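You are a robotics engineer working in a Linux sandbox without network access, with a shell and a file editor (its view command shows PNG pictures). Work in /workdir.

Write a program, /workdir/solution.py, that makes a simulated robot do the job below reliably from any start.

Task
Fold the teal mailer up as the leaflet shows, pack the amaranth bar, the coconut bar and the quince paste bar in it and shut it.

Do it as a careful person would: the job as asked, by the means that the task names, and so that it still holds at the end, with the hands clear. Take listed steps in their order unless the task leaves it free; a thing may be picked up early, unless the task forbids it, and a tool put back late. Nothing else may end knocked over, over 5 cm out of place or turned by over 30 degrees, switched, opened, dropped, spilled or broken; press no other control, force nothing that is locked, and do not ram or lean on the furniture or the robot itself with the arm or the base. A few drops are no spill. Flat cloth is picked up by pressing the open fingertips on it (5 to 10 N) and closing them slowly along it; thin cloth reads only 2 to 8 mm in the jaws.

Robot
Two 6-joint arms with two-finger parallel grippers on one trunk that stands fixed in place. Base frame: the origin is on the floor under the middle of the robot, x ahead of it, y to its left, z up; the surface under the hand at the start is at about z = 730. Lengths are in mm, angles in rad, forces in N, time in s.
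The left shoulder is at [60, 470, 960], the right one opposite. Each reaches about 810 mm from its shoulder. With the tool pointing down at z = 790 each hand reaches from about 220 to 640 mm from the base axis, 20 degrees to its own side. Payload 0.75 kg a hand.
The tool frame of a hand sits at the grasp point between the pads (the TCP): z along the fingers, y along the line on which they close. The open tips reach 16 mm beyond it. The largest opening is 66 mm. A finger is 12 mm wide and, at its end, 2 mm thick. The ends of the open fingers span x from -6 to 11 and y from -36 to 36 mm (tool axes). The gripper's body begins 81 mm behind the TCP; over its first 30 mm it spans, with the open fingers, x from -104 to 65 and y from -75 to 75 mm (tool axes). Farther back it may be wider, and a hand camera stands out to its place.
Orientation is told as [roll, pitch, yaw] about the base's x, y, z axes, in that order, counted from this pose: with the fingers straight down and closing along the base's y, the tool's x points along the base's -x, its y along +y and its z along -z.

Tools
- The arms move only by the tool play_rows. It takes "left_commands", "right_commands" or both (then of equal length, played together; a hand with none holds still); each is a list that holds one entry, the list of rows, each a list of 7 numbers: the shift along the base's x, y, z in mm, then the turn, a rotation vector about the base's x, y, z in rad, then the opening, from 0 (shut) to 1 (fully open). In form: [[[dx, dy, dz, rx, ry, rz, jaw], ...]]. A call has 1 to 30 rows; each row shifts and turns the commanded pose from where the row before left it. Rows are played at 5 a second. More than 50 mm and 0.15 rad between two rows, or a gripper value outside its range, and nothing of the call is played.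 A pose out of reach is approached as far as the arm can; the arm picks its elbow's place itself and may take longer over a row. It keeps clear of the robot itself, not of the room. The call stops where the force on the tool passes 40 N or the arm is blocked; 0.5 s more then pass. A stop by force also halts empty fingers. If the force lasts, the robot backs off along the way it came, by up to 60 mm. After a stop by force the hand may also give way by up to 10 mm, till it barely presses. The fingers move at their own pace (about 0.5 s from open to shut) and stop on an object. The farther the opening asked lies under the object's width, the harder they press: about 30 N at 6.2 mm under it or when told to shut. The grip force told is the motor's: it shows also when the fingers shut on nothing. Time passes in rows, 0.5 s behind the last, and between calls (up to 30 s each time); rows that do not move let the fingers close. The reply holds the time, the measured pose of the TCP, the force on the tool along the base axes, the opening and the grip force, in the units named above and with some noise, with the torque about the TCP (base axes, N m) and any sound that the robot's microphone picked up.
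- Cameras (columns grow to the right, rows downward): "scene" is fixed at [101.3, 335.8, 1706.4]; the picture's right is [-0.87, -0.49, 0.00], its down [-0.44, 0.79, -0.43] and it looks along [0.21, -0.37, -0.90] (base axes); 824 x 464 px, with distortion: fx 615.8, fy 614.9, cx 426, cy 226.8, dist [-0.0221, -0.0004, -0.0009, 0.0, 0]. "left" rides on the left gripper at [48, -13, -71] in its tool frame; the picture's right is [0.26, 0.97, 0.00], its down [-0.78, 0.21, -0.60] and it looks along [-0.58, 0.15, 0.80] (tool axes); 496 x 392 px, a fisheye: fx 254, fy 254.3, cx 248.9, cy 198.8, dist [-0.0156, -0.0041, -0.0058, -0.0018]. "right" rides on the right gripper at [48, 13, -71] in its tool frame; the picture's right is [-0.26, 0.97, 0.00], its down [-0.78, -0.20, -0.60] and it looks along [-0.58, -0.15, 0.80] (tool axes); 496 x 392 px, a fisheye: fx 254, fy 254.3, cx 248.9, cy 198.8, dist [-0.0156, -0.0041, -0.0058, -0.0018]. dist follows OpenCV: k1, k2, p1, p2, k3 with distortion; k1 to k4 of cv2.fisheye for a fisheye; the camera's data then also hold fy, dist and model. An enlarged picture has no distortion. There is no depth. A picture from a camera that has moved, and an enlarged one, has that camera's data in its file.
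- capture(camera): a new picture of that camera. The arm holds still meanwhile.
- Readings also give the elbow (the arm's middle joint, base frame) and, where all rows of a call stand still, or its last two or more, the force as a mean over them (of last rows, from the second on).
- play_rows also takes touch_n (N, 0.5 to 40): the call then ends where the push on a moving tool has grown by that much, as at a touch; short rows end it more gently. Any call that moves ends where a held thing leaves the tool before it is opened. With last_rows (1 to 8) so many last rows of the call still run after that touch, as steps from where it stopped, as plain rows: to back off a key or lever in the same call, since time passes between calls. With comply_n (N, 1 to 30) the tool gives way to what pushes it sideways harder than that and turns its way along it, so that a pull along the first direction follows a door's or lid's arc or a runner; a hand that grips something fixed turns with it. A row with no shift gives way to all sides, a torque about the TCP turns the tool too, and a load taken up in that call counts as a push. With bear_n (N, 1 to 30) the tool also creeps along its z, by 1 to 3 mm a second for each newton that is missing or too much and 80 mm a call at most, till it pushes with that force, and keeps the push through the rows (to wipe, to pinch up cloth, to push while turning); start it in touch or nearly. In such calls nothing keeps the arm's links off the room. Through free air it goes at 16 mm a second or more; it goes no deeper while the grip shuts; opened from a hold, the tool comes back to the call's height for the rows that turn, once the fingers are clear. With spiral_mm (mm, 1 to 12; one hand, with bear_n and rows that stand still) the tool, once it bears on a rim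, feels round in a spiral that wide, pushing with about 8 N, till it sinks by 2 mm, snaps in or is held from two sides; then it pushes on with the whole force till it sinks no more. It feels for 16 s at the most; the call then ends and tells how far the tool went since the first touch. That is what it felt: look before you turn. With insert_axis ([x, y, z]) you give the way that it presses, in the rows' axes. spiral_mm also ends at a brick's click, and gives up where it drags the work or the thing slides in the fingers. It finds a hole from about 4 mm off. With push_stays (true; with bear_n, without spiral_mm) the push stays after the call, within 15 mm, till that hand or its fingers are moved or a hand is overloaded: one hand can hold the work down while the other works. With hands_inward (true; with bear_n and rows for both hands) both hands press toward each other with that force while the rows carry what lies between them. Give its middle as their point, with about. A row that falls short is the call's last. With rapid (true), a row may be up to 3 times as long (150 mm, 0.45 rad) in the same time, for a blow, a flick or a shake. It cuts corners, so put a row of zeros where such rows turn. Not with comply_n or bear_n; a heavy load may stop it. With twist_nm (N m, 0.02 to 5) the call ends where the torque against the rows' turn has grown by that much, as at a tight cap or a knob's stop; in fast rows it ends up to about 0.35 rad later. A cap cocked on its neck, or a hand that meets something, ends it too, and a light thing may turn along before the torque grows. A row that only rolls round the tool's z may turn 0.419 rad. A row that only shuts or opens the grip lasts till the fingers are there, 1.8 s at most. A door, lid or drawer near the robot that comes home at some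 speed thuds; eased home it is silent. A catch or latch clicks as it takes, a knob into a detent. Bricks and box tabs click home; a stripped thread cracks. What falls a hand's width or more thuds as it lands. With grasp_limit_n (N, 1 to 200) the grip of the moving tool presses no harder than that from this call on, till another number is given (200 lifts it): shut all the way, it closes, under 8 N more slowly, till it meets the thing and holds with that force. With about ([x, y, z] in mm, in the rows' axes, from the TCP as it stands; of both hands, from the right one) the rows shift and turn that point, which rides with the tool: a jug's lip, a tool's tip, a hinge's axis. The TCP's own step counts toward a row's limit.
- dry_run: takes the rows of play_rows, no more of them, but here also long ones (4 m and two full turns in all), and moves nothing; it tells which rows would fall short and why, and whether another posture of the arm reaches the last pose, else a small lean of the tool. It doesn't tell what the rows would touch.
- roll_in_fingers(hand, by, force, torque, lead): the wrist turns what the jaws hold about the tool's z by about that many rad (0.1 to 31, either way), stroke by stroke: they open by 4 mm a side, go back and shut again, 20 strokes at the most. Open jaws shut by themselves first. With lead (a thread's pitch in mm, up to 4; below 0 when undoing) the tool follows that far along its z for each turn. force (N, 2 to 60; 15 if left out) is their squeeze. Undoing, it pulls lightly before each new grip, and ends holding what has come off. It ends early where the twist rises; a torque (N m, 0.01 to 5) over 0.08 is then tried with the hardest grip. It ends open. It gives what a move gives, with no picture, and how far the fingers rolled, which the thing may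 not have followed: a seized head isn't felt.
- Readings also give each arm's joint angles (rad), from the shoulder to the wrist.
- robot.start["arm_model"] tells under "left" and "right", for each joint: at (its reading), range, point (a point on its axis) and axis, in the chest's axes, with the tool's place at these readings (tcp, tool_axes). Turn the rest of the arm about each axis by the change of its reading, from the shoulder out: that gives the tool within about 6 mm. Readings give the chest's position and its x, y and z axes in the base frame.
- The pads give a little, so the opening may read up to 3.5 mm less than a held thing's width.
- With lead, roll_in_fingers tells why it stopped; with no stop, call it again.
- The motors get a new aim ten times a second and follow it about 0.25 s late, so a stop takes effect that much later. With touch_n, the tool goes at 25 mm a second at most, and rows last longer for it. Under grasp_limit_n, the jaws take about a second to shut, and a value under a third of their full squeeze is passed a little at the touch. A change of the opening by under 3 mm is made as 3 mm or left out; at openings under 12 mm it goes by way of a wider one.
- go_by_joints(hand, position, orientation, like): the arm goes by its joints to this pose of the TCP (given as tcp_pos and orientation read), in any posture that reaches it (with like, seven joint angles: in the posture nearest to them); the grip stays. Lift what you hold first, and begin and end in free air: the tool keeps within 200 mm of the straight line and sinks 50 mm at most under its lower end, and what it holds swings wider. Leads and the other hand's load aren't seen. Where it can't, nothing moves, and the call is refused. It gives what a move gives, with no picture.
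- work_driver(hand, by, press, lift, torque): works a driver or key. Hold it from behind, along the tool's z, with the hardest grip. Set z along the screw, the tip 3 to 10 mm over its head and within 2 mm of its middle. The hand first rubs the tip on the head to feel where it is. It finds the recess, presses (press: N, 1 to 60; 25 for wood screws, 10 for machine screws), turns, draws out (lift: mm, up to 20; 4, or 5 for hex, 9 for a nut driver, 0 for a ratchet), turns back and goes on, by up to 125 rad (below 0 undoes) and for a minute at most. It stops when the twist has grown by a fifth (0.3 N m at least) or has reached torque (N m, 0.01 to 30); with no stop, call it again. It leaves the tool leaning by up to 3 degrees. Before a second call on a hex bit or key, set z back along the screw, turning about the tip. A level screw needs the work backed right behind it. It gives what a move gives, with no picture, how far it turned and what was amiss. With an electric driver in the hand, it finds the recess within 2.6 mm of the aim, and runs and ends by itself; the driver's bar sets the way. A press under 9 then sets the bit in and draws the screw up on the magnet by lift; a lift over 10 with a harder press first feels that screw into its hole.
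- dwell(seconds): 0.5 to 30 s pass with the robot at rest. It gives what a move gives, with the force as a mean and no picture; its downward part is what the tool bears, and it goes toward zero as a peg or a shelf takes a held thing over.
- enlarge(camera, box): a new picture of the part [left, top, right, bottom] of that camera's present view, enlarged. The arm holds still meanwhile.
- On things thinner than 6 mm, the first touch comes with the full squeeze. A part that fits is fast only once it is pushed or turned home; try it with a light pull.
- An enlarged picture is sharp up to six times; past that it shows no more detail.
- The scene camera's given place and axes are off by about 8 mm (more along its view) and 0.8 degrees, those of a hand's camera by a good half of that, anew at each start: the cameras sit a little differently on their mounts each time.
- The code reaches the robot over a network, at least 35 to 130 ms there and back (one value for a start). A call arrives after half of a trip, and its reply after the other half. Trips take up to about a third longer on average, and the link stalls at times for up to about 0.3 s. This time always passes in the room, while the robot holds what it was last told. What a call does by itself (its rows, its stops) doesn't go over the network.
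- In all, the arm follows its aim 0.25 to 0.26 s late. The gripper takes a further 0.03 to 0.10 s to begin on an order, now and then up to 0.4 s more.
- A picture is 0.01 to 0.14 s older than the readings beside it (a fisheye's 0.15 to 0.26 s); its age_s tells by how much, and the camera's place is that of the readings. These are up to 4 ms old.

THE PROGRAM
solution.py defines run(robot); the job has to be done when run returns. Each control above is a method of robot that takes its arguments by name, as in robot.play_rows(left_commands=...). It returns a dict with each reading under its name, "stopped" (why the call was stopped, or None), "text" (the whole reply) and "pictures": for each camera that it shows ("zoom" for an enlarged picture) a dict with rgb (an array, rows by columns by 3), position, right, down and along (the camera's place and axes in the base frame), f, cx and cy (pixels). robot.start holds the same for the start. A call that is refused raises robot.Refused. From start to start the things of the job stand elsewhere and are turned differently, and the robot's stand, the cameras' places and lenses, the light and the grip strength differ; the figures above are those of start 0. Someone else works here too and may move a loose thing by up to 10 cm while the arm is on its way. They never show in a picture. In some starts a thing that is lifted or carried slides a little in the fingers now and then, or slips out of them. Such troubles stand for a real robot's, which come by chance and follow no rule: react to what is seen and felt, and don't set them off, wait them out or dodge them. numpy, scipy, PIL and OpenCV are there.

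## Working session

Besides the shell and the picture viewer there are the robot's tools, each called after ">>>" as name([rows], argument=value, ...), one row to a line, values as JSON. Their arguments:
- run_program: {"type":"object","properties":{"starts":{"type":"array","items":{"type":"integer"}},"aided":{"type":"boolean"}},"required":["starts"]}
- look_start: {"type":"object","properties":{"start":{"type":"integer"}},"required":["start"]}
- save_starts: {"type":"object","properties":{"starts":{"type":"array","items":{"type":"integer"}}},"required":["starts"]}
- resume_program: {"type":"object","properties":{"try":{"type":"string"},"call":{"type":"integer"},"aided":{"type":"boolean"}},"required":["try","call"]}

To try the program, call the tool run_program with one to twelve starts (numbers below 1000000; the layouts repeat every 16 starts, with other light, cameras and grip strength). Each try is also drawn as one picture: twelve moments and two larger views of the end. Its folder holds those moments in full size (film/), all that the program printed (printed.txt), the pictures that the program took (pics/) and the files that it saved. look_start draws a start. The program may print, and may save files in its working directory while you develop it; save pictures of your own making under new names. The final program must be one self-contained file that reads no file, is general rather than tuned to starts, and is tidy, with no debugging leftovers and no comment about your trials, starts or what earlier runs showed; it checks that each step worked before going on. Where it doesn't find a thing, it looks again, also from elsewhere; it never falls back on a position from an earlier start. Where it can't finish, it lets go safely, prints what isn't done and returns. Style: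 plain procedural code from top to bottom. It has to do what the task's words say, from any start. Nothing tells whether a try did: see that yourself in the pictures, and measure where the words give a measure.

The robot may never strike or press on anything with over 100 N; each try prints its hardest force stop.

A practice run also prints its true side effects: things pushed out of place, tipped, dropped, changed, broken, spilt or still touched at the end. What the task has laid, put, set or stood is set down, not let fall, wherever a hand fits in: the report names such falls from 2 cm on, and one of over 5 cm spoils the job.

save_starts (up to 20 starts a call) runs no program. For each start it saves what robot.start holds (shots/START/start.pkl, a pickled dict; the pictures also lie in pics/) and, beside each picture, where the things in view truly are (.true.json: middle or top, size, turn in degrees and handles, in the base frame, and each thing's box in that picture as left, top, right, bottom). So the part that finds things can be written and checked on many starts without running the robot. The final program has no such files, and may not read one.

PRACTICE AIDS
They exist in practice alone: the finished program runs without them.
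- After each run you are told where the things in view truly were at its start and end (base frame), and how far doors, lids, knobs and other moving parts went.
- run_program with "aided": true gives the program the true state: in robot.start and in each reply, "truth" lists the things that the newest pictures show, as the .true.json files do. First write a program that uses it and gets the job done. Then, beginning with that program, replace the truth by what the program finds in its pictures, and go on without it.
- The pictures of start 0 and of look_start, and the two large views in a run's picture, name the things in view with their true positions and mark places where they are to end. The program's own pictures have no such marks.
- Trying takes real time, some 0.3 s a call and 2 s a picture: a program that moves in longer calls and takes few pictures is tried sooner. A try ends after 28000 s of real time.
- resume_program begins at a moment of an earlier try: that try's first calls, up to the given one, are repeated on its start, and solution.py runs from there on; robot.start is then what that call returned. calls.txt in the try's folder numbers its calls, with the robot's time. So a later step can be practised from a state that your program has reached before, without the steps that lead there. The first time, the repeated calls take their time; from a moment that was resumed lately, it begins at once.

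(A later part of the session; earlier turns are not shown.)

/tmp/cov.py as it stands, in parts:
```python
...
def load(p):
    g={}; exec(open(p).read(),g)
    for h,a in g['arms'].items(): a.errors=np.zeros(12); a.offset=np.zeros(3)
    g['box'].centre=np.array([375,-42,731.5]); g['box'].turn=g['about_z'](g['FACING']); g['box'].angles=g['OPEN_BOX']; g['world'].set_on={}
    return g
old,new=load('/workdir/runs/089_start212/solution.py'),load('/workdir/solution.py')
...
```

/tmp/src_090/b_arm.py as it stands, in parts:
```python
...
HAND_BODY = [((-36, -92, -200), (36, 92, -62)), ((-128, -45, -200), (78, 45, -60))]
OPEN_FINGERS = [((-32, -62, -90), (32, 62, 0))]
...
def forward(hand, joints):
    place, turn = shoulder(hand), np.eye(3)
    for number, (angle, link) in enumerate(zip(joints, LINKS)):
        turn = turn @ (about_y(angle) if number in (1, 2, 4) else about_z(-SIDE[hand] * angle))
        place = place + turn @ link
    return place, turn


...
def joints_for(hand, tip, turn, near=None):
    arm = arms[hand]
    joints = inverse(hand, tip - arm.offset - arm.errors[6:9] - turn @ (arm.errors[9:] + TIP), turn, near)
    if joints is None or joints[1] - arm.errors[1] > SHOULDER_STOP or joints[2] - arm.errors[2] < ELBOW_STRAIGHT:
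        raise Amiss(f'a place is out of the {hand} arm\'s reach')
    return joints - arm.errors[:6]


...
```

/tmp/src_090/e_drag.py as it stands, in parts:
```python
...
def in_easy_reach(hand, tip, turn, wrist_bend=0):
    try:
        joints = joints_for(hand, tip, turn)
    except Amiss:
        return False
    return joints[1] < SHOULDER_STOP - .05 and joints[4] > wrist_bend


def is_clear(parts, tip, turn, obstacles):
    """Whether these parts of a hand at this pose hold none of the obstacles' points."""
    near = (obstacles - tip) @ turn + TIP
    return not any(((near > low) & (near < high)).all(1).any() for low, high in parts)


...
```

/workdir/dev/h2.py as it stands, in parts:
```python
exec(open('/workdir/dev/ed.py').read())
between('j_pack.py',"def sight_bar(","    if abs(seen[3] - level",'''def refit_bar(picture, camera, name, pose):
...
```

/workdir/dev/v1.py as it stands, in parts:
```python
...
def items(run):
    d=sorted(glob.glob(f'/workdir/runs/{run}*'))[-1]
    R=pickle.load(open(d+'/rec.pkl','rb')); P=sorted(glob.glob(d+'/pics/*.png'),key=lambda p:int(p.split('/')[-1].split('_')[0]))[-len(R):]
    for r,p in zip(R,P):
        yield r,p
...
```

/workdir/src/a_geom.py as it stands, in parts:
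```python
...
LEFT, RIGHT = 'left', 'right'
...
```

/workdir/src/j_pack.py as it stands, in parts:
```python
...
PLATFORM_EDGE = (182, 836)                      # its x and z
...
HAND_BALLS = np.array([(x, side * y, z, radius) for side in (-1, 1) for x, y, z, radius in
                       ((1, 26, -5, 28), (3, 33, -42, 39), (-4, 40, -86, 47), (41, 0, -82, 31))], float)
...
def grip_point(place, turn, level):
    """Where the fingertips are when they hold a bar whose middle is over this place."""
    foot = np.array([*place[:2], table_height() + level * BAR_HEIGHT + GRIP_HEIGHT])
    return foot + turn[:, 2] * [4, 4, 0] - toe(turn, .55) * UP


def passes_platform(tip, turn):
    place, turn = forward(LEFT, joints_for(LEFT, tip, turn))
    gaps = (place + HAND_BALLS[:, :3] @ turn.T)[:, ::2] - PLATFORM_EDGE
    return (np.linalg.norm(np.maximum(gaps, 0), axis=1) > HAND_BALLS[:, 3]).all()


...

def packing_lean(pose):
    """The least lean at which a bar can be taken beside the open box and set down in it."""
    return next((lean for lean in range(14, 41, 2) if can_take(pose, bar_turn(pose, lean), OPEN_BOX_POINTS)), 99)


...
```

>>> run_program(starts=[214,215,216,217], aided=true)

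```text
start 214: the program ran to its end; ended at 161 s after 104 calls; force stops 0; side effects: none; picture: runs/092_start214/film.png
truly, at the start (base frame, mm): teal mailer middle [335.0, -59.0, 731.0], turned -71.0 degrees; amaranth bar middle [461.0, 186.0, 738.0], turned 88.0 degrees; teal mailer inside top [339.0, -57.0, 733.0], turned -71.0 degrees; coconut bar middle [308.0, 216.0, 738.0], turned -100.0 degrees; quince paste bar middle [589.0, 168.0, 738.0], turned 136.0 degrees; teal mailer right back ear middle [444.0, -130.0, 731.0], turned to 0.0 degrees (shut 90.0, open 0.0); teal mailer back wall middle [412.0, -32.0, 731.0], turned to -0.0 degrees (shut 90.0, open 0.0); teal mailer right outer wall middle [372.0, -166.0, 731.0], turned to -0.0 degrees (shut 90.0, open 0.0); teal mailer right wall top middle [383.0, -197.0, 731.0], turned to -0.0 degrees (shut 90.0, open 0.0); teal mailer right lid wing middle [518.0, -95.0, 731.0], turned to 0.0 degrees (shut 90.0, open 0.0); teal mailer lid middle [487.0, -7.0, 731.0], turned to -0.0 degrees (shut 90.0, open 0.0); teal mailer right inner wall middle [393.0, -227.0, 731.0], turned to -0.0 degrees (shut 90.0, open 0.0); teal mailer right front ear middle [293.0, -181.0, 731.0], turned to -0.0 degrees (shut 90.0, open 0.0); teal mailer left inner wall middle [278.0, 109.0, 731.0], turned to -0.0 degrees (shut 90.0, open 0.0); teal mailer front wall middle [259.0, -85.0, 731.0], turned to 0.0 degrees (shut 90.0, open 0.0); teal mailer left back ear middle [377.0, 64.0, 731.0], turned to 0.0 degrees (shut 90.0, open 0.0)
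truly, at the end (base frame, mm): teal mailer middle [335.0, -59.0, 731.0], turned -71.0 degrees; amaranth bar middle [461.0, 186.0, 738.0], turned 88.0 degrees; teal mailer inside top [339.0, -57.0, 733.0], turned -71.0 degrees; coconut bar middle [215.0, 253.0, 738.0], turned -24.0 degrees; quince paste bar middle [589.0, 168.0, 738.0], turned 136.0 degrees; folded t-shirt middle [383.0, -385.0, 761.0], turned -89.0 degrees; folded t-shirt middle [375.0, -393.0, 740.0], turned -91.0 degrees; teal mailer right inner wall middle [393.0, -227.0, 731.0], turned to -0.0 degrees (shut 90.0, open 0.0); teal mailer left outer wall middle [299.0, 48.0, 731.0], turned to -0.0 degrees (shut 90.0, open 0.0); teal mailer left wall top middle [288.0, 79.0, 731.0], turned to -0.0 degrees (shut 90.0, open 0.0); teal mailer right wall top middle [383.0, -197.0, 731.0], turned to -0.0 degrees (shut 90.0, open 0.0); teal mailer left inner wall middle [278.0, 109.0, 731.0], turned to -0.0 degrees (shut 90.0, open 0.0); teal mailer left front ear middle [227.0, 12.0, 731.0], turned to -0.0 degrees (shut 90.0, open 0.0); teal mailer left back ear middle [377.0, 64.0, 731.0], turned to 0.0 degrees (shut 90.0, open 0.0); teal mailer right front ear middle [293.0, -181.0, 731.0], turned to -0.0 degrees (shut 90.0, open 0.0); teal mailer right outer wall middle [372.0, -166.0, 731.0], turned to -0.0 degrees (shut 90.0, open 0.0)
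truly, parts that move: teal mailer right back ear turns from 90 (shut) to 0 (open) degrees: 0 at the start, 0 to 0 on the way, 0 at the end; teal mailer back wall turns from 90 (shut) to 0 (open) degrees: -0 at the start, -0 to -0 on the way, -0 at the end; teal mailer right outer wall turns from 90 (shut) to 0 (open) degrees: -0 at the start, -0 to -0 on the way, -0 at the end; teal mailer right wall top turns from 90 (shut) to 0 (open) degrees: -0 at the start, -0 to -0 on the way, -0 at the end; teal mailer right lid wing turns from 90 (shut) to 0 (open) degrees: 0 at the start, 0 to 0 on the way, 0 at the end; teal mailer lid turns from 90 (shut) to 0 (open) degrees: -0 at the start, -0 to -0 on the way, -0 at the end; teal mailer right inner wall turns from 90 (shut) to 0 (open) degrees: -0 at the start, -0 to -0 on the way, -0 at the end; teal mailer right front ear turns from 90 (shut) to 0 (open) degrees: -0 at the start, -0 to -0 on the way, -0 at the end

start 215: the program ran to its end; ended at 165 s after 108 calls; force stops 0; side effects: gift cocada on the floor; gift cocada was dropped, not set down; picture: runs/092_start215/film.png
truly, at the start (base frame, mm): teal mailer middle [331.0, -114.0, 731.0], turned -60.0 degrees; amaranth bar middle [432.0, 159.0, 738.0], turned -179.0 degrees; teal mailer inside top [334.0, -112.0, 733.0], turned -60.0 degrees; coconut bar middle [312.0, 124.0, 738.0], turned -46.0 degrees; quince paste bar middle [577.0, 141.0, 738.0], turned -154.0 degrees; teal mailer back wall middle [401.0, -73.0, 731.0], turned to -0.0 degrees (shut 90.0, open 0.0); teal mailer right back ear middle [451.0, -163.0, 731.0], turned to 0.0 degrees (shut 90.0, open 0.0); teal mailer right outer wall middle [388.0, -212.0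, 731.0], turned to -0.0 degrees (shut 90.0, open 0.0); teal mailer right wall top middle [404.0, -240.0, 731.0], turned to -0.0 degrees (shut 90.0, open 0.0); teal mailer front wall middle [261.0, -155.0, 731.0], turned to 0.0 degrees (shut 90.0, open 0.0); teal mailer right front ear middle [313.0, -243.0, 731.0], turned to -0.0 degrees (shut 90.0, open 0.0); teal mailer right lid wing middle [517.0, -114.0, 731.0], turned to 0.0 degrees (shut 90.0, open 0.0); teal mailer lid middle [470.0, -34.0, 731.0], turned to -0.0 degrees (shut 90.0, open 0.0); teal mailer right inner wall middle [420.0, -268.0, 731.0], turned to -0.0 degrees (shut 90.0, open 0.0); teal mailer left back ear middle [348.0, 14.0, 731.0], turned to 0.0 degrees (shut 90.0, open 0.0); teal mailer left outer wall middle [274.0, -16.0, 731.0], turned to -0.0 degrees (shut 90.0, open 0.0)
truly, at the end (base frame, mm): teal mailer middle [331.0, -114.0, 731.0], turned -60.0 degrees; amaranth bar middle [432.0, 159.0, 738.0], turned -179.0 degrees; teal mailer inside top [334.0, -112.0, 733.0], turned -60.0 degrees; coconut bar middle [413.0, 330.0, 16.0], turned -151.0 degrees; quince paste bar middle [577.0, 141.0, 738.0], turned -154.0 degrees; folded t-shirt middle [383.0, -435.0, 761.0], turned -89.0 degrees; teal mailer right inner wall middle [420.0, -268.0, 731.0], turned to -0.0 degrees (shut 90.0, open 0.0); teal mailer right front ear middle [313.0, -243.0, 731.0], turned to -0.0 degrees (shut 90.0, open 0.0); teal mailer right wall top middle [404.0, -240.0, 731.0], turned to -0.0 degrees (shut 90.0, open 0.0); teal mailer right outer wall middle [388.0, -212.0, 731.0], turned to -0.0 degrees (shut 90.0, open 0.0); folded t-shirt middle [375.0, -443.0, 740.0], turned -91.0 degrees; teal mailer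 left wall top middle [258.0, 12.0, 731.0], turned to -0.0 degrees (shut 90.0, open 0.0); teal mailer left back ear middle [348.0, 14.0, 731.0], turned to 0.0 degrees (shut 90.0, open 0.0); teal mailer left outer wall middle [274.0, -16.0, 731.0], turned to -0.0 degrees (shut 90.0, open 0.0); teal mailer left inner wall middle [241.0, 40.0, 731.0], turned to -0.0 degrees (shut 90.0, open 0.0); teal mailer right back ear middle [451.0, -163.0, 731.0], turned to 0.0 degrees (shut 90.0, open 0.0)
truly, parts that move: teal mailer back wall turns from 90 (shut) to 0 (open) degrees: -0 at the start, -0 to -0 on the way, -0 at the end; teal mailer right back ear turns from 90 (shut) to 0 (open) degrees: 0 at the start, 0 to 0 on the way, 0 at the end; teal mailer right outer wall turns from 90 (shut) to 0 (open) degrees: -0 at the start, -0 to -0 on the way, -0 at the end; teal mailer right wall top turns from 90 (shut) to 0 (open) degrees: -0 at the start, -0 to -0 on the way, -0 at the end; teal mailer front wall turns from 90 (shut) to 0 (open) degrees: 0 at the start, 0 to 0 on the way, 0 at the end; teal mailer right front ear turns from 90 (shut) to 0 (open) degrees: -0 at the start, -0 to -0 on the way, -0 at the end; teal mailer right lid wing turns from 90 (shut) to 0 (open) degrees: 0 at the start, 0 to 0 on the way, 0 at the end; teal mailer lid turns from 90 (shut) to 0 (open) degrees: -0 at the start, -0 to -0 on the way, -0 at the end

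start 216: the program ran to its end; ended at 283 s after 185 calls; force stops 1, the hardest at 52 N; side effects: gift cocada on the floor; gift cocada was dropped, not set down; coconut bar was let fall 72 cm into its place; picture: runs/092_start216/film.png
truly, at the start (base frame, mm): teal mailer middle [353.0, -95.0, 731.0], turned -106.0 degrees; amaranth bar middle [435.0, 161.0, 738.0], turned -10.0 degrees; teal mailer inside top [357.0, -96.0, 733.0], turned -106.0 degrees; coconut bar middle [302.0, 189.0, 738.0], turned 3.0 degrees; quince paste bar middle [572.0, 83.0, 738.0], turned -107.0 degrees; teal mailer left inner wall middle [401.0, 76.0, 731.0], turned to -0.0 degrees (shut 90.0, open 0.0); teal mailer left wall top middle [393.0, 45.0, 731.0], turned to -0.0 degrees (shut 90.0, open 0.0); teal mailer left outer wall middle [384.0, 14.0, 731.0], turned to -0.0 degrees (shut 90.0, open 0.0); teal mailer left front ear middle [304.0, 25.0, 731.0], turned to -0.0 degrees (shut 90.0, open 0.0); teal mailer front wall middle [276.0, -74.0, 731.0], turned to 0.0 degrees (shut 90.0, open 0.0); teal mailer right outer wall middle [323.0, -204.0, 731.0], turned to -0.0 degrees (shut 90.0, open 0.0); teal mailer back wall middle [432.0, -117.0, 731.0], turned to -0.0 degrees (shut 90.0, open 0.0); teal mailer right front ear middle [249.0, -173.0, 731.0], turned to -0.0 degrees (shut 90.0, open 0.0); teal mailer right wall top middle [314.0, -236.0, 731.0], turned to -0.0 degrees (shut 90.0, open 0.0); teal mailer right back ear middle [402.0, -215.0, 731.0], turned to 0.0 degrees (shut 90.0, open 0.0); teal mailer left back ear middle [458.0, -18.0, 731.0], turned to 0.0 degrees (shut 90.0, open 0.0)
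truly, at the end (base frame, mm): teal mailer middle [353.0, -95.0, 731.0], turned -106.0 degrees; amaranth bar middle [435.0, 161.0, 738.0], turned -10.0 degrees; teal mailer inside top [357.0, -96.0, 733.0], turned -106.0 degrees; coconut bar middle [194.0, 300.0, 8.0], turned 13.0 degrees; quince paste bar middle [572.0, 83.0, 738.0], turned -107.0 degrees; folded t-shirt middle [383.0, -435.0, 761.0], turned -89.0 degrees; teal mailer right inner wall middle [306.0, -267.0, 731.0], turned to -0.0 degrees (shut 90.0, open 0.0); teal mailer right wall top middle [314.0, -236.0, 731.0], turned to -0.0 degrees (shut 90.0, open 0.0); folded t-shirt middle [375.0, -443.0, 740.0], turned -91.0 degrees; teal mailer right back ear middle [402.0, -215.0, 731.0], turned to 0.0 degrees (shut 90.0, open 0.0); teal mailer right outer wall middle [323.0, -204.0, 731.0], turned to -0.0 degrees (shut 90.0, open 0.0); teal mailer left front ear middle [304.0, 25.0, 731.0], turned to -0.0 degrees (shut 90.0, open 0.0); teal mailer right lid wing middle [483.0, -229.0, 731.0], turned to 0.0 degrees (shut 90.0, open 0.0); teal mailer left outer wall middle [384.0, 14.0, 731.0], turned to -0.0 degrees (shut 90.0, open 0.0); teal mailer left wall top middle [393.0, 45.0, 731.0], turned to -0.0 degrees (shut 90.0, open 0.0); teal mailer left inner wall middle [401.0, 76.0, 731.0], turned to -0.0 degrees (shut 90.0, open 0.0)
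truly, parts that move: teal mailer left inner wall turns from 90 (shut) to 0 (open) degrees: -0 at the start, -0 to -0 on the way, -0 at the end; teal mailer left wall top turns from 90 (shut) to 0 (open) degrees: -0 at the start, -0 to -0 on the way, -0 at the end; teal mailer left outer wall turns from 90 (shut) to 0 (open) degrees: -0 at the start, -0 to -0 on the way, -0 at the end; teal mailer left front ear turns from 90 (shut) to 0 (open) degrees: -0 at the start, -0 to -0 on the way, -0 at the end; teal mailer front wall turns from 90 (shut) to 0 (open) degrees: 0 at the start, 0 to 0 on the way, 0 at the end; teal mailer right outer wall turns from 90 (shut) to 0 (open) degrees: -0 at the start, -0 to -0 on the way, -0 at the end; teal mailer back wall turns from 90 (shut) to 0 (open) degrees: -0 at the start, -0 to -0 on the way, -0 at the end; teal mailer right front ear turns from 90 (shut) to 0 (open) degrees: -0 at the start, -0 to -0 on the way, -0 at the end
near: a move was cut short (out of reach)
near: a move was cut short (out of reach)
near: a move was cut short (out of reach)
near: a move was cut short (out of reach)
near: a move was cut short (out of reach)
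back: a move was cut short (stopped in row 3 (left hand): the force on the tool passed its limit at 52 N (the readings are from after the stop); the commanded pose is now the measured one)
near: the coconut bar has been moved

start 217: the program ran to its end; ended at 94 s after 59 calls; force stops 0; side effects: gift cocada on the floor; gift cocada was dropped, not set down; coconut bar was let fall 71 cm into its place; picture: runs/092_start217/film.png
truly, at the start (base frame, mm): teal mailer middle [394.0, -193.0, 731.0], turned -84.0 degrees; amaranth bar middle [535.0, 47.0, 738.0], turned 80.0 degrees; teal mailer inside top [398.0, -193.0, 733.0], turned -84.0 degrees; coconut bar middle [418.0, 49.0, 738.0], turned -9.0 degrees; quince paste bar middle [642.0, 87.0, 738.0], turned 117.0 degrees; teal mailer left inner wall middle [375.0, -16.0, 731.0], turned to -0.0 degrees (shut 90.0, open 0.0); teal mailer left wall top middle [378.0, -48.0, 731.0], turned to -0.0 degrees (shut 90.0, open 0.0); teal mailer left outer wall middle [382.0, -81.0, 731.0], turned to -0.0 degrees (shut 90.0, open 0.0); teal mailer right outer wall middle [406.0, -306.0, 731.0], turned to -0.0 degrees (shut 90.0, open 0.0); teal mailer right wall top middle [409.0, -338.0, 731.0], turned to -0.0 degrees (shut 90.0, open 0.0); teal mailer right front ear middle [325.0, -304.0, 731.0], turned to -0.0 degrees (shut 90.0, open 0.0); teal mailer left front ear middle [304.0, -100.0, 731.0], turned to -0.0 degrees (shut 90.0, open 0.0); teal mailer right back ear middle [484.0, -287.0, 731.0], turned to 0.0 degrees (shut 90.0, open 0.0); teal mailer right inner wall middle [413.0, -370.0, 731.0], turned to -0.0 degrees (shut 90.0, open 0.0); teal mailer front wall middle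 [314.0, -202.0, 731.0], turned to 0.0 degrees (shut 90.0, open 0.0); teal mailer back wall middle [474.0, -185.0, 731.0], turned to -0.0 degrees (shut 90.0, open 0.0)
truly, at the end (base frame, mm): teal mailer middle [394.0, -193.0, 731.0], turned -84.0 degrees; amaranth bar middle [535.0, 47.0, 738.0], turned 80.0 degrees; teal mailer inside top [398.0, -193.0, 733.0], turned -84.0 degrees; coconut bar middle [235.0, 230.0, 8.0], turned -64.0 degrees; quince paste bar middle [642.0, 87.0, 738.0], turned 117.0 degrees; teal mailer right front ear middle [325.0, -304.0, 731.0], turned to -0.0 degrees (shut 90.0, open 0.0); teal mailer right outer wall middle [406.0, -306.0, 731.0], turned to -0.0 degrees (shut 90.0, open 0.0); teal mailer right wall top middle [409.0, -338.0, 731.0], turned to -0.0 degrees (shut 90.0, open 0.0); teal mailer right inner wall middle [413.0, -370.0, 731.0], turned to -0.0 degrees (shut 90.0, open 0.0); teal mailer front wall middle [314.0, -202.0, 731.0], turned to 0.0 degrees (shut 90.0, open 0.0); teal mailer right back ear middle [484.0, -287.0, 731.0], turned to 0.0 degrees (shut 90.0, open 0.0); folded t-shirt middle [433.0, -485.0, 761.0], turned -89.0 degrees; teal mailer left inner wall middle [375.0, -16.0, 731.0], turned to -0.0 degrees (shut 90.0, open 0.0); folded t-shirt middle [425.0, -493.0, 740.0], turned -91.0 degrees; teal mailer back wall middle [474.0, -185.0, 731.0], turned to -0.0 degrees (shut 90.0, open 0.0); teal mailer left wall top middle [378.0, -48.0, 731.0], turned to -0.0 degrees (shut 90.0, open 0.0)
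truly, parts that move: teal mailer left inner wall turns from 90 (shut) to 0 (open) degrees: -0 at the start, -0 to -0 on the way, -0 at the end; teal mailer left wall top turns from 90 (shut) to 0 (open) degrees: -0 at the start, -0 to -0 on the way, -0 at the end; teal mailer left outer wall turns from 90 (shut) to 0 (open) degrees: -0 at the start, -0 to -0 on the way, -0 at the end; teal mailer right outer wall turns from 90 (shut) to 0 (open) degrees: -0 at the start, -0 to -0 on the way, -0 at the end; teal mailer right wall top turns from 90 (shut) to 0 (open) degrees: -0 at the start, -0 to -0 on the way, -0 at the end; teal mailer right front ear turns from 90 (shut) to 0 (open) degrees: -0 at the start, -0 to -0 on the way, -0 at the end; teal mailer left front ear turns from 90 (shut) to 0 (open) degrees: -0 at the start, -0 to -0 on the way, -0 at the end; teal mailer right back ear turns from 90 (shut) to 0 (open) degrees: 0 at the start, 0 to 0 on the way, 0 at the end
```

```bash
cd /workdir; for s in 214 215 216; do echo "## $s"; sed -n '/^NEAR/,$p' runs/092_start$s/log.txt | sed 's/  */ /g; s/\[ /[/g; s/ (3[0-9][0-9],-[0-9]*,-[0-9]*,t0)//' | cut -c1-210 | head -48; done
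```

```text
## 214
NEAR 90
 turns [316. 212.] 80 -> [240. 235.] 90 wrist dir [28. -7. 96.] [28. -8. 96.]
[30 t=48] saw coc [315. 213. -2.] 80 1.34 true [308, 216, 738] -100 t0
[32 t=51] close look coc 1.0 gap 13
[33 t=52] beside [0. 0. 4.]
STALLED 36.3
[40 t=60] coc gripped true [307, 217, 739] -79 t1 tip [311. 215. 741.] w 33.0 g 7.9 
[45 t=65] coc down true [237, 234, 738] -80 t0 tip [241. 232. 740.] w 33.0 g 7.8 
[48 t=70] coc left true [237, 234, 738] -80 t0 tip [243. 231. 826.] w 39.9 g 0.1 
BACK
 lean 99 [245. 231.] 100
 turns [245. 231.] 100 -> [320. 232.] 0 wrist dir [25. 4. 97.] [0. 26. 97.]
[54 t=81] saw coc [243. 231. -3.] 100 1.29 true [237, 234, 738] -80 t0
[56 t=84] close look coc 1.0 gap 13
[57 t=86] beside [0. 0. 5.]
[61 t=90] coc gripped true [240, 234, 738] -80 t0 tip [243. 230. 737.] w 33.9 g 8.3 
[66 t=97] coc down true [315, 236, 739] 0 t0 tip [320. 232. 738.] w 33.9 g 8.7 
[69 t=101] coc left true [315, 236, 738] 0 t0 tip [320. 232. 823.] w 39.9 g 0.1 
NEAR 150
 turns [323. 234.] 1 -> [222. 250.] 150 wrist dir [23. 22. 95.] [32. 4. 95.]
[75 t=116] saw coc [320. 234. -3.] 0 1.35 true [315, 236, 738] 0 t0
[77 t=119] close look coc 1.0 gap 13
[78 t=120] beside [-0. 1. 3.]
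STALLED 34.8
[84 t=127] coc gripped true [316, 233, 743] 10 t3 tip [324. 230. 743.] w 32.7 g 7.2 
[89 t=133] coc down true [215, 253, 740] -23 t8 tip [220. 249. 739.] w 31.5 g 8.5 
[92 t=138] coc left true [215, 253, 738] -24 t0 tip [222. 250. 825.] w 39.6 g 0.0 
BACK
Traceback (most recent call last):
 File "solution.py", line 2309, in run
 try: body(Spy(robot))
 ~~~~^^^^^^^^^^^^
 File "solution.py", line 2338, in body
 attempt('back', bring_back)
 ~~~~~~~^^^^^^^^^^^^^^^^^^^^
 File "solution.py", line 2226, in attempt
 step(*details)
 ~~~~^^^^^^^^^^
 File "solution.py", line 2324, in bring_back
 note(' lean', packing_lean(bars[name]), np.round(bars[name][:2]), round(np.degrees(bars[name][2])))
 ~~~~^^^^^^
KeyError: 'coconut bar'

## 215
NEAR 60
 turns [312. 125.] 135 -> [222. 235.] 60 wrist dir [8. 46. 88.] [45. 14. 88.]
[30 t=48] saw coc [312. 127. -2.] 135 1.29 true [312, 124, 738] -46 t0
[32 t=51] close look coc 1.0 gap 13
[33 t=53] beside [0. -1. 5.]
STALLED 35.0
[40 t=60] coc gripped true [314, 120, 742] -63 t1 tip [314. 123. 745.] w 33.8 g 8.8 
[45 t=66] coc down true [224, 233, 738] -126 t0 tip [220. 234. 740.] w 33.8 g 8.8 
[48 t=70] coc left true [223, 233, 738] -126 t0 tip [220. 234. 822.] w 39.8 g 0.0 
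BACK
 lean 99 [218. 231.] 56
 turns [218. 231.] 56 -> [320. 204.] 0 wrist dir [37. -7. 93.] [22. -30. 93.]
[54 t=83] saw coc [221. 235. -3.] 55 1.19 true [223, 233, 738] -126 t0
[56 t=86] close look coc 1.0 gap 13
[57 t=87] beside [-1. 0. 4.]
STALLED 35.9
[64 t=95] coc gripped true [222, 232, 738] -146 t0 tip [220. 234. 743.] w 33.0 g 5.3 
[69 t=101] coc down true [322, 200, 738] 170 t0 tip [320. 204. 742.] w 33.0 g 5.4 
[72 t=105] coc left true [322, 200, 738] 170 t0 tip [320. 204. 824.] w 40.0 g 0.0 
NEAR 130
 turns [322. 201.] 171 -> [228. 250.] 130 wrist dir [22. 23. 95.] [32. -4. 95.]
[78 t=119] saw coc [321. 204. -0.] 172 1.32 true [322, 200, 738] 170 t0
[80 t=122] close look coc 1.0 gap 13
[81 t=124] beside [-1. 1. 4.]
STALLED 36.9
[88 t=132] coc gripped true [320, 201, 739] -172 t0 tip [321. 205. 741.] w 33.3 g 8.8 
[93 t=137] coc down true [229, 250, 738] 136 t1 tip [227. 249. 739.] w 33.0 g 6.8 
 TEXT 94 heard: thud
[96 t=141] coc left true [413, 330, 16] -151 t90 tip [230. 248. 824.] w 40.0 g 0.2 
BACK
Traceback (most recent call last):
 File "solution.py", line 2309, in run
 try: body(Spy(robot))
 ~~~~^^^^^^^^^^^^
 File "solution.py", line 2338, in body
 attempt('back', bring_back)
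 ~~~~~~~^^^^^^^^^^^^^^^^^^^^
 File "solution.py", line 2226, in attempt
 step(*details)
 ~~~~^^^^^^^^^^
 File "solution.py", line 2324, in bring_back
 note(' lean', packing_lean(bars[name]), np.round(bars[name][:2]), round(np.degrees(bars[name][2])))
 ~~~~^^^^^^
KeyError: 'coconut bar'

## 216
NEAR 75
 turns [306. 185.] 4 -> [234. 235.] 75 wrist dir [-44. 32. 84.] [37. 41. 84.]
[30 t=51] saw coc [305. 184. -2.] 3 1.32 true [302, 189, 738] 3 t0
[32 t=54] close look coc 1.0 gap 13
[33 t=55] beside [-1. -1. 6.]
 TEXT 35 left hand out of reach, approached as far as the arm can: row 1 (row 1: joint 6 at its end (1 is at the shoulder); short by 12.0 mm and 0.0 rad)
[35 t=57] AMISS near | a move was cut short (out of reach) | at ['bring_near', 'move_bar', 'take_bar']
 turns [305. 182.] 2 -> [234. 235.] 75 wrist dir [-43. 34. 84.] [37. 41. 84.]
[49 t=81] saw coc [304. 181. -2.] 1 1.31 true [301, 186, 738] 1 t0
[51 t=84] close look coc 0.91 gap 13
 TEXT 52 left hand out of reach, approached as far as the arm can: row 2 (row 2: joint 6 at its end (1 is at the shoulder); short by 13.0 mm and 0.017 rad)
[52 t=86] AMISS near | a move was cut short (out of reach) | at ['bring_near', 'move_bar', 'take_bar']
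 turns [304. 181.] 2 -> [234. 235.] 75 wrist dir [-43. 34. 84.] [37. 41. 84.]
[66 t=110] saw coc [304. 181. -2.] 1 1.32 true [301, 186, 738] 1 t0
[68 t=113] close look coc 1.0 gap 13
 TEXT 69 left hand out of reach, approached as far as the arm can: row 2 (row 2: joint 6 at its end (1 is at the shoulder); short by 8.0 mm and 0.017 rad)
[69 t=114] AMISS near | a move was cut short (out of reach) | at ['bring_near', 'move_bar', 'take_bar']
 turns [303. 180.] 2 -> [237. 235.] 75 wrist dir [-32. 30. 90.] [33. 29. 90.]
[83 t=137] saw coc [306. 180. -1.] 2 1.35 true [301, 186, 738] 1 t0
[85 t=140] close look coc 0.97 gap 13
[86 t=141] beside [-1. 0. 5.]
STALLED 34.1
[93 t=148] coc gripped true [302, 187, 740] -15 t1 tip [307. 182. 739.] w 33.6 g 6.6 
 TEXT 95 left hand out of reach, approached as far as the arm can: row 2 (row 2: the arm can't take that pose from this posture; short by 7.0 mm and 0.105 rad)
[95 t=151] AMISS near | a move was cut short (out of reach) | at ['bring_near', 'move_bar', 'move']
[102 t=158] coc down true [303, 186, 738] -16 t1 tip [307. 182. 738.] w 33.6 g 5.9 
 TEXT 104 left hand out of reach, approached as far as the arm can: row 3 (row 3: the arm can't take that pose from this posture; short by 8.0 mm and 0.017 rad)
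[104 t=162] AMISS near | a move was cut short (out of reach) | at ['clear_hands', 'set_down', 'lift']
BACK
 TEXT 105 stopped in row 3 (left hand): the force on the tool passed its limit at 52 N (the readings are from after the stop); the commanded pose is now the measured one
[105 t=163] AMISS back | a move was cut short (stopped in row 3 (left hand): the force on the tool passed its limit at 52 N (the readings are from after the stop); the command | at ['bring_back', 'find_bars', '
 lean 14 [307. 182.] 164
 turns [307. 182.] 164 -> [320. 184.] 0 wrist dir [-0. -0. 100.] [-0. -0. 100.]
[119 t=184] saw coc [307. 183. 0.] 163 1.23 true [303, 187, 738] -16 t0
[121 t=186] close look coc 1.0 gap 13
[122 t=188] beside [6. 3. 4.]
[127 t=193] coc gripped true [305, 192, 738] -18 t0 tip [310. 188. 732.] w 31.7 g 5.9 
[132 t=198] coc down true [315, 188, 738] 1 t1 tip [321. 185. 732.] w 31.7 g 5.7 
[135 t=202] coc left true [315, 188, 738] 0 t0 tip [325. 187. 824.] w 39.6 g 0.0 
NEAR 0
 turns [318. 183.] 1 -> [222. 250.] 0 wrist dir [33. -18. 93.] [30. -22. 93.]
[141 t=216] saw coc [318. 185. -1.] 0 1.37 true [315, 188, 738] 0 t0
[143 t=218] close look coc 0.0 gap 13
[143 t=218] AMISS near | the coconut bar has been moved | at ['bring_near', 'move_bar', 'take_bar']
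 turns [282. 125.] 1 -> [222. 250.] 0 wrist dir [33. -18. 93.] [30. -22. 93.]
[157 t=239] saw coc [282. 126. -0.] 1 1.33 true [279, 129, 738] 1 t0
[159 t=241] close look coc 1.0 gap 13
[160 t=242] beside [1. 0. 5.]
```

View /workdir/runs/092_start216/film.png

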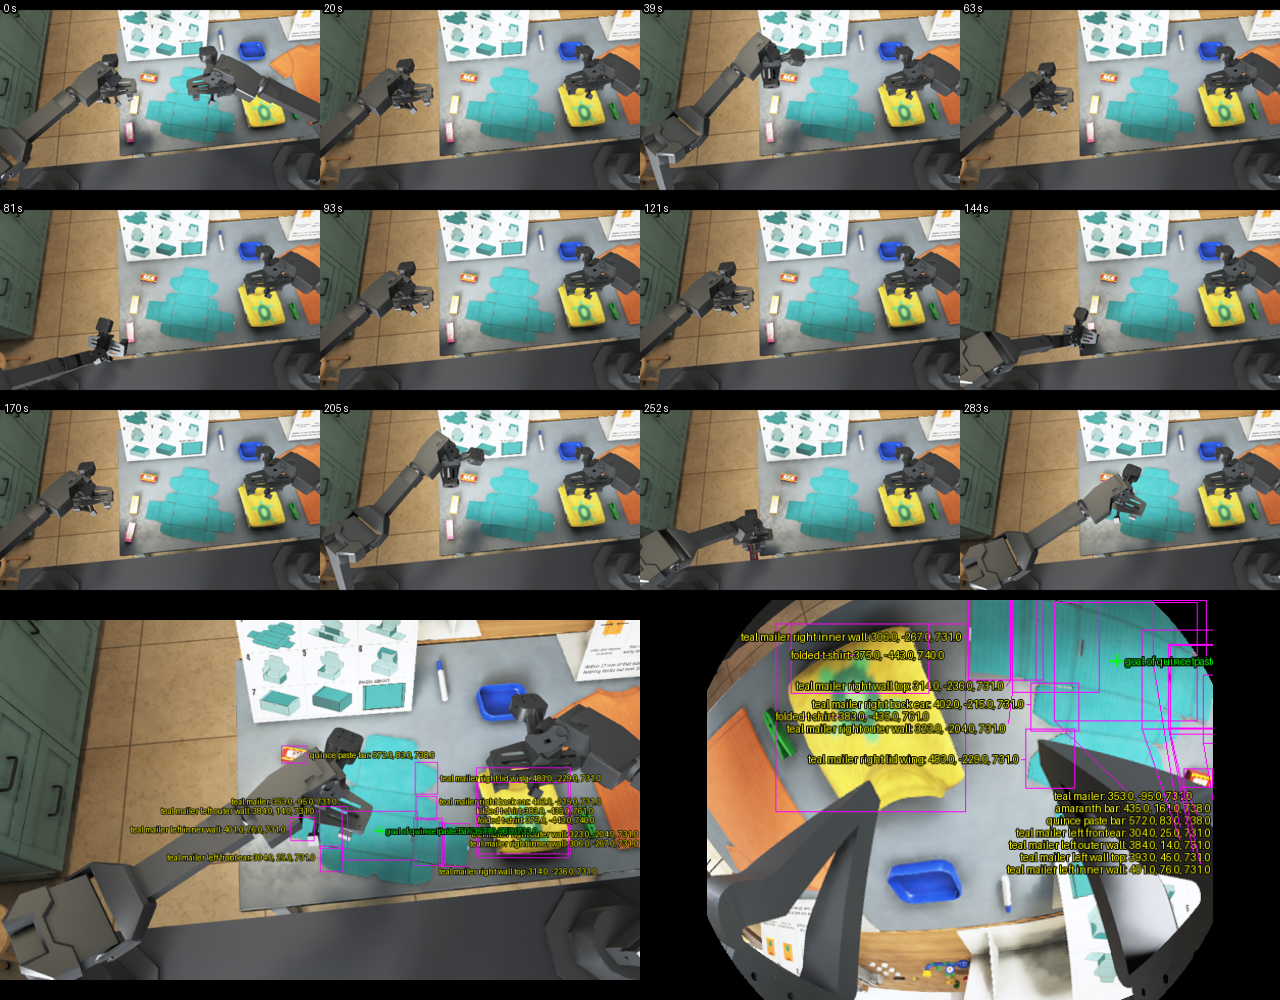

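```bash
cd /workdir; python3 dev/final.py | tail -1; cat > /tmp/cov2.py <<'EOF'
exec(open('/tmp/cov.py').read().split("D=[")[0])
g=new
# wrist bend of the chosen packing grips over the table
from collections import Counter
C=Counter(); low=[]; diff=[]
for x in range(250,660,20):
  for y in range(60,380,30):
    for yaw in range(0,180,20):
        pose=np.array([x,y,np.radians(yaw)]); l=g['packing_lean'](pose); lo=old['packing_lean'](pose)
        if l!=lo: diff.append((x,y,yaw,lo,l))
        if l<99:
            t=g['bar_turn'](pose,l); tip=g['grip_point'](pose,t,0)
            b=min(g['joints_for']('left',tip-k*t[:,2]+u*g['UP'],t)[4] for k,u in ((0,0),(90,0),(0,77)))
            C[round(b,1)]+=1
            if b<.2: low.append((x,y,yaw,l,round(b,2)))
print(sorted(C.items())); print(len(low),low[:60]); print(len(diff), [d for d in diff if d[0]>270])
for pose,gr in (((305,184,4),(32,-15,-24)),((305,184,4),(32,-15,24)),((303,180,2),(24,10,24)),((303,180,2),(24,10,-24))):
    p=np.array([*pose[:2],np.radians(pose[2])]); t=g['bar_turn'](p+(0,0,np.radians(gr[2])),*gr[:2]); print(-t[:,2].round(2), g['joints_for']('left',g['grip_point'](p,t,0),t).round(2))
import json
d=pickle.load(open(sorted(glob.glob('/workdir/shots/*/start.pkl'))[0],'rb')); print([j['range'] for j in d['arm_model']['left']['joints']] if 'joints' in d['arm_model']['left'] else d['arm_model']['left'])
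EOF
python3 /tmp/cov2.py | cut -c1-1800
```

```text
2206 lines; >120: 0 >130: []
[(np.float64(0.0), 4), (np.float64(0.1), 27), (np.float64(0.2), 68), (np.float64(0.3), 118), (np.float64(0.4), 189), (np.float64(0.5), 220), (np.float64(0.6), 225), (np.float64(0.7), 202), (np.float64(0.8), 172), (np.float64(0.9), 146), (np.float64(1.0), 119), (np.float64(1.1), 85), (np.float64(1.2), 34), (np.float64(1.3), 8)]
60 [(270, 210, 140, 14, np.float64(0.19)), (270, 240, 140, 14, np.float64(0.14)), (270, 270, 140, 14, np.float64(0.09)), (270, 270, 160, 14, np.float64(0.17)), (270, 300, 140, 14, np.float64(0.04)), (270, 300, 160, 14, np.float64(0.12)), (270, 330, 140, 14, np.float64(0.03)), (270, 330, 160, 14, np.float64(0.07)), (270, 360, 140, 14, np.float64(0.07)), (270, 360, 160, 14, np.float64(0.05)), (290, 240, 120, 14, np.float64(0.19)), (290, 240, 140, 14, np.float64(0.16)), (290, 270, 120, 14, np.float64(0.17)), (290, 270, 140, 14, np.float64(0.12)), (290, 270, 160, 14, np.float64(0.18)), (290, 300, 120, 14, np.float64(0.16)), (290, 300, 140, 14, np.float64(0.08)), (290, 300, 160, 14, np.float64(0.12)), (290, 330, 0, 14, np.float64(0.18)), (290, 330, 120, 14, np.float64(0.17)), (290, 330, 140, 14, np.float64(0.06)), (290, 330, 160, 14, np.float64(0.08)), (290, 360, 0, 14, np.float64(0.14)), (290, 360, 120, 14, np.float64(0.18)), (290, 360, 140, 14, np.float64(0.08)), (290, 360, 160, 14, np.float64(0.03)), (310, 60, 120, 26, np.float64(0.16)), (310, 240, 140, 14, np.float64(0.19)), (310, 270, 140, 14, np.float64(0.15)), (310, 270, 160, 14, np.float64(0.19)), (310, 300, 120, 14, np.float64(0.2)), (310, 300, 140, 14, np.float64(0.12)), (310, 300, 160, 14, np.float64(0.14)), (310, 330, 0, 14, np.float64(0.19)), (310, 330, 140, 14, np.float64(0.1)), (310, 330, 160, 14, np.float64(0.09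)), (310, 360, 0, 14, np.float64(0.14)), (310, 360, 140, 14, np.float64(0.1)), (310, 360, 160, 14, np.float64(0.05)), (330, 270, 140, 14, np.float64(0.18)), (330, 300, 140, 14, np.float64(0.16)), (330, 300, 160, 14, np.float64(0.17)), (330, 330, 140, 14, np.float64(0.14)), (330, 330, 160, 14, np.float64(0.12)), (330, 360, 0, 14, np.float64(0.16)), (330, 360, 140, 14, np.float64(0.14)), (330, 360, 160, 
68 []
[-0.57 -0.03  0.82] [ 1.17  0.5   2.22 -1.3   0.59  1.92]
[-0.36 -0.44  0.82] [ 1.15  0.67  1.82 -0.63  1.05  2.  ]
[-0.44 -0.04  0.9 ] [ 1.09  0.48  2.17 -0.97  0.51  2.45]
[-0.32  0.3   0.9 ] [ 0.91  0.41  2.34 -2.27  0.08  2.81]
{'at': [0.29583, 0.19199, 0.0, 1.5961, 0.00122, 1.36589, 0.29339], 'range': [[-3.05433, 3.05433], [-1.81514, 1.22173], [0.0, 0.0], [0.03491, 3.10669], [-3.05433, 3.05433], [-1.8326, 2.19911], [-3.05433, 3.05433]], 'point': [[60.0, 470.0, -48.1], [60.0, 470.0, 0.0], [60.0, 470.0, 0.0], [170.7, 436.3, 283.1], [357.5, 379.3, 240.0], [450.9, 350.8, 218.4], [449.6, 351.1, 113.7]], 'axis': [[0.0, 0.0, -1.0], [0.2916, 0.9565, 0.0], [0.0, 0.0, 0.0], [0.2916, 0.9565, 0.0], [-0.934, 0.2848, 0.2156], [0.2914, 0.9566, -0.0011], [0.0122, -0.0025, 0.9999]], 'slides': [False, False, False, False, False, False, False], 'tcp': [448.5, 351.3, 18.7], 'tool_axes': [[-0.9999, 0.0014, 0.0114], [0.0015, 1.0, 0.0025], [-0.0114, 0.0025, -0.9999]]}
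```

```bash
cd /workdir; python3 - <<'EOF'
exec(open('/workdir/dev/ed.py').read())
s=open('/workdir/src/j_pack.py').read()
a=s.index('def passes_platform'); b=s.index('def packing_lean')
s=s[:a]+'''def is_handy(tip, turn):
    """Whether the left hand gets to this pose with a well bent wrist and clear of the robot's platform."""
    if not in_easy_reach(LEFT, tip, turn, .15):
        return False
    joints = joints_for(LEFT, tip, turn)
    place, turn = forward(LEFT, joints)
    gaps = np.maximum((place + HAND_BALLS[:, :3] @ turn.T)[:, ::2] - PLATFORM_EDGE, 0)
    return abs(joints[3]) < 1.9 and (np.linalg.norm(gaps, axis=1) > HAND_BALLS[:, 3]).all()


def can_take(pose, turn, obstacles, level=0):
    tip = grip_point(pose, turn, level)
    return (all(is_handy(tip - back * turn[:, 2], turn) for back in (0, 90, 45))
            and is_clear(HAND_BODY + OPEN_FINGERS, tip, turn, obstacles))


'''+s[b:]
open('/workdir/src/j_pack.py','w').write(s)
EOF
python3 dev/final.py | tail -1; sed -i "s/passes_platform/is_handy/g" /tmp/cov.py; python3 /tmp/cov.py | head -14; cat > /tmp/cov3.py <<'EOF'
exec(open('/tmp/cov.py').read().split("D=[")[0])
import json,re
seen=set()
for f in sorted(glob.glob('/workdir/shots/*/pics/*scene*.true.json')):
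    T=json.load(open(f)); T=T if isinstance(T,list) else T.get('things',T)
    for t in T:
        if t['name'].endswith(' bar'):
            k=(round(t['centre'][0]),round(t['centre'][1]),round(t['yaw'])%180)
            if k in seen: continue
            seen.add(k); pose=np.array([k[0],k[1],np.radians(k[2])]); a,b=old['packing_lean'](pose),new['packing_lean'](pose)
            if a!=b: print(f.split('/')[3],t['name'],k,a,b)
print(len(seen))
diff=[]
for x in range(270,660,20):
  for y in range(60,380,30):
    for yaw in range(0,180,15):
        pose=np.array([x,y,np.radians(yaw)]); l=new['packing_lean'](pose); lo=old['packing_lean'](pose)
        if l!=lo:
            gr=next(((a,b,c) for a,b,c in new['GRIPS'] if new['can_take'](pose,new['bar_turn'](pose+(0,0,np.radians(c)),a,b),new['OPEN_BOX_POINTS'])),None)
            diff.append((x,y,yaw,lo,l,gr))
print(len(diff),[d for d in diff if d[1]<310])
EOF
python3 /tmp/cov3.py | cut -c1-2500
```

```text
2209 lines; >120: 0 >130: []
margin [ 3.    9.   10.53 12.   15.   24.   58.  ]
new
150   0 99 -16,-15,24|99 -16,-5,12 |99 -16,0,0   |99 -8,0,0    |99 -8,0,0    |99 0,0,0     |14 0,0,0     
150  90 99 -         |99 -         |99 24,-15,-24|99 0,-15,12  |99 0,-15,0   |99 0,-5,0    |14 0,0,0     
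235   0 99 -16,-15,24|99 -16,-5,12 |99 -16,0,0   |99 -8,0,0    |99 -8,0,0    |99 0,0,0     |14 0,0,0     
235  30 99 -16,-15,-12|99 -16,-5,0  |99 -16,0,0   |99 -8,0,0    |99 0,0,0     |99 0,0,0     |14 0,0,0     
235  60 99 40,-15,-24|99 40,-5,-12 |99 40,-5,0   |34 24,-5,0   |22 24,0,0    |14 0,-5,0    |14 0,0,0     
235  75 99 -         |99 40,-10,-24|99 32,-10,-12|99 8,-15,0   |99 8,-10,0   |22 8,-5,0    |14 0,0,0     
235  90 99 -         |99 -         |99 24,-15,-24|99 0,-15,12  |99 0,-15,0   |99 0,-5,0    |14 0,0,0     
235 110 99 -         |99 -         |99 -16,-15,12|99 0,-15,0   |99 0,-10,0   |99 -8,0,0    |14 0,0,0     
235 135 99 -         |99 -16,0,24  |99 -16,5,0   |99 -16,0,0   |99 -8,0,0    |99 0,0,0     |99 0,0,0     
235 160 99 -         |99 -16,0,0   |99 -16,0,0   |99 -8,0,0    |99 0,0,0     |99 0,0,0     |14 0,0,0     
320   0 99 -16,-15,24|99 -16,-5,12 |99 -16,0,0   |99 -8,0,0    |99 -8,0,0    |99 0,0,0     |14 0,0,0     
320  90 99 -         |99 -         |99 24,-15,-24|99 0,-15,12  |99 0,-15,0   |99 0,-5,0    |14 0,0,0     
12 coconut bar (271, 211, 3) 14 99
48
79 [(270, 60, 0, 14, 99, (0, 0, 0)), (270, 60, 105, 14, 99, (0, 0, 12)), (270, 60, 120, 14, 99, (0, 0, 0)), (270, 60, 135, 99, 14, (0, 0, 0)), (270, 60, 150, 99, 14, (0, 0, 0)), (270, 90, 0, 14, 99, (0, 0, 0)), (270, 90, 105, 14, 99, (0, 0, 0)), (270, 90, 120, 14, 99, (0, 0, 0)), (270, 90, 150, 99, 14, (0, 0, 0)), (270, 120, 0, 14, 99, (0, 0, 0)), (270, 120, 30, 99, 14, (0, 0, 0)), (270, 150, 0, 14, 99, (0, 0, 0)), (270, 150, 105, 14, 99, (0, 0, 0)), (270, 150, 135, 99, 14, (0, 0, 0)), (270, 180, 0, 14, 99, (0, 0, 0)), (270, 180, 105, 14, 99, (0, 0, 0)), (270, 180, 150, 99, 14, (0, 0, 0)), (270, 210, 0, 14, 99, (0, 0, 0)), (270, 210, 30, 99, 14, (0, 0, 0)), (270, 210, 105, 14, 99, (0, 0, 0)),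 (270, 210, 120, 14, 99, (0, 0, 0)), (270, 210, 135, 99, 14, (0, 0, 0)), (270, 210, 150, 99, 14, (0, 0, 0)), (270, 240, 0, 14, 99, (0, 0, 0)), (270, 240, 30, 99, 14, (0, 0, 0)), (270, 240, 105, 14, 99, (0, 0, 0)), (270, 240, 120, 14, 99, (0, 0, 0)), (270, 240, 135, 14, 99, (0, 0, 0)), (270, 240, 150, 99, 14, (0, 0, 0)), (270, 270, 0, 14, 99, (0, 0, 0)), (270, 270, 30, 99, 14, (0, 0, 0)), (270, 270, 135, 14, 99, (0, 0, 0)), (270, 270, 150, 14, 99, (0, 0, 0)), (270, 300, 0, 14, 99, (0, 0, 0)), (270, 300, 45, 99, 14, (0, 0, 0)), (270, 300, 105, 14, 99, (0, 0, 0)), (270, 300, 150, 14, 99, (0, 0, 0)), (290, 270, 135, 14, 99, (0, 0, 0)), (290, 270, 150, 14, 99, (0, 0, 0)), (290, 300, 135, 14, 99, (0, 0, 0)), (290, 300, 150, 14, 99, (0, 0, 0)), (290, 300, 165, 14, 20, (0, 0, 0)), (310, 300, 135, 14, 99, (0, 0, 0)), (310, 300, 150, 14, 99, (0, 0, 0)), (330, 300, 150, 14, 99, (0, 0, 0)), (370, 90, 135, 36, 99, (32, -5, -12)), (390, 90, 135, 38, 99, (32, -5, -12)), (430, 90, 135, 40, 99, (40, -5, -12)), (450, 90, 135, 40, 99, (40, 0, -12)), (470, 90, 135, 40, 99, (16, -10, 0)), (490, 90, 135, 36, 99, (16, -5, 0))]
```

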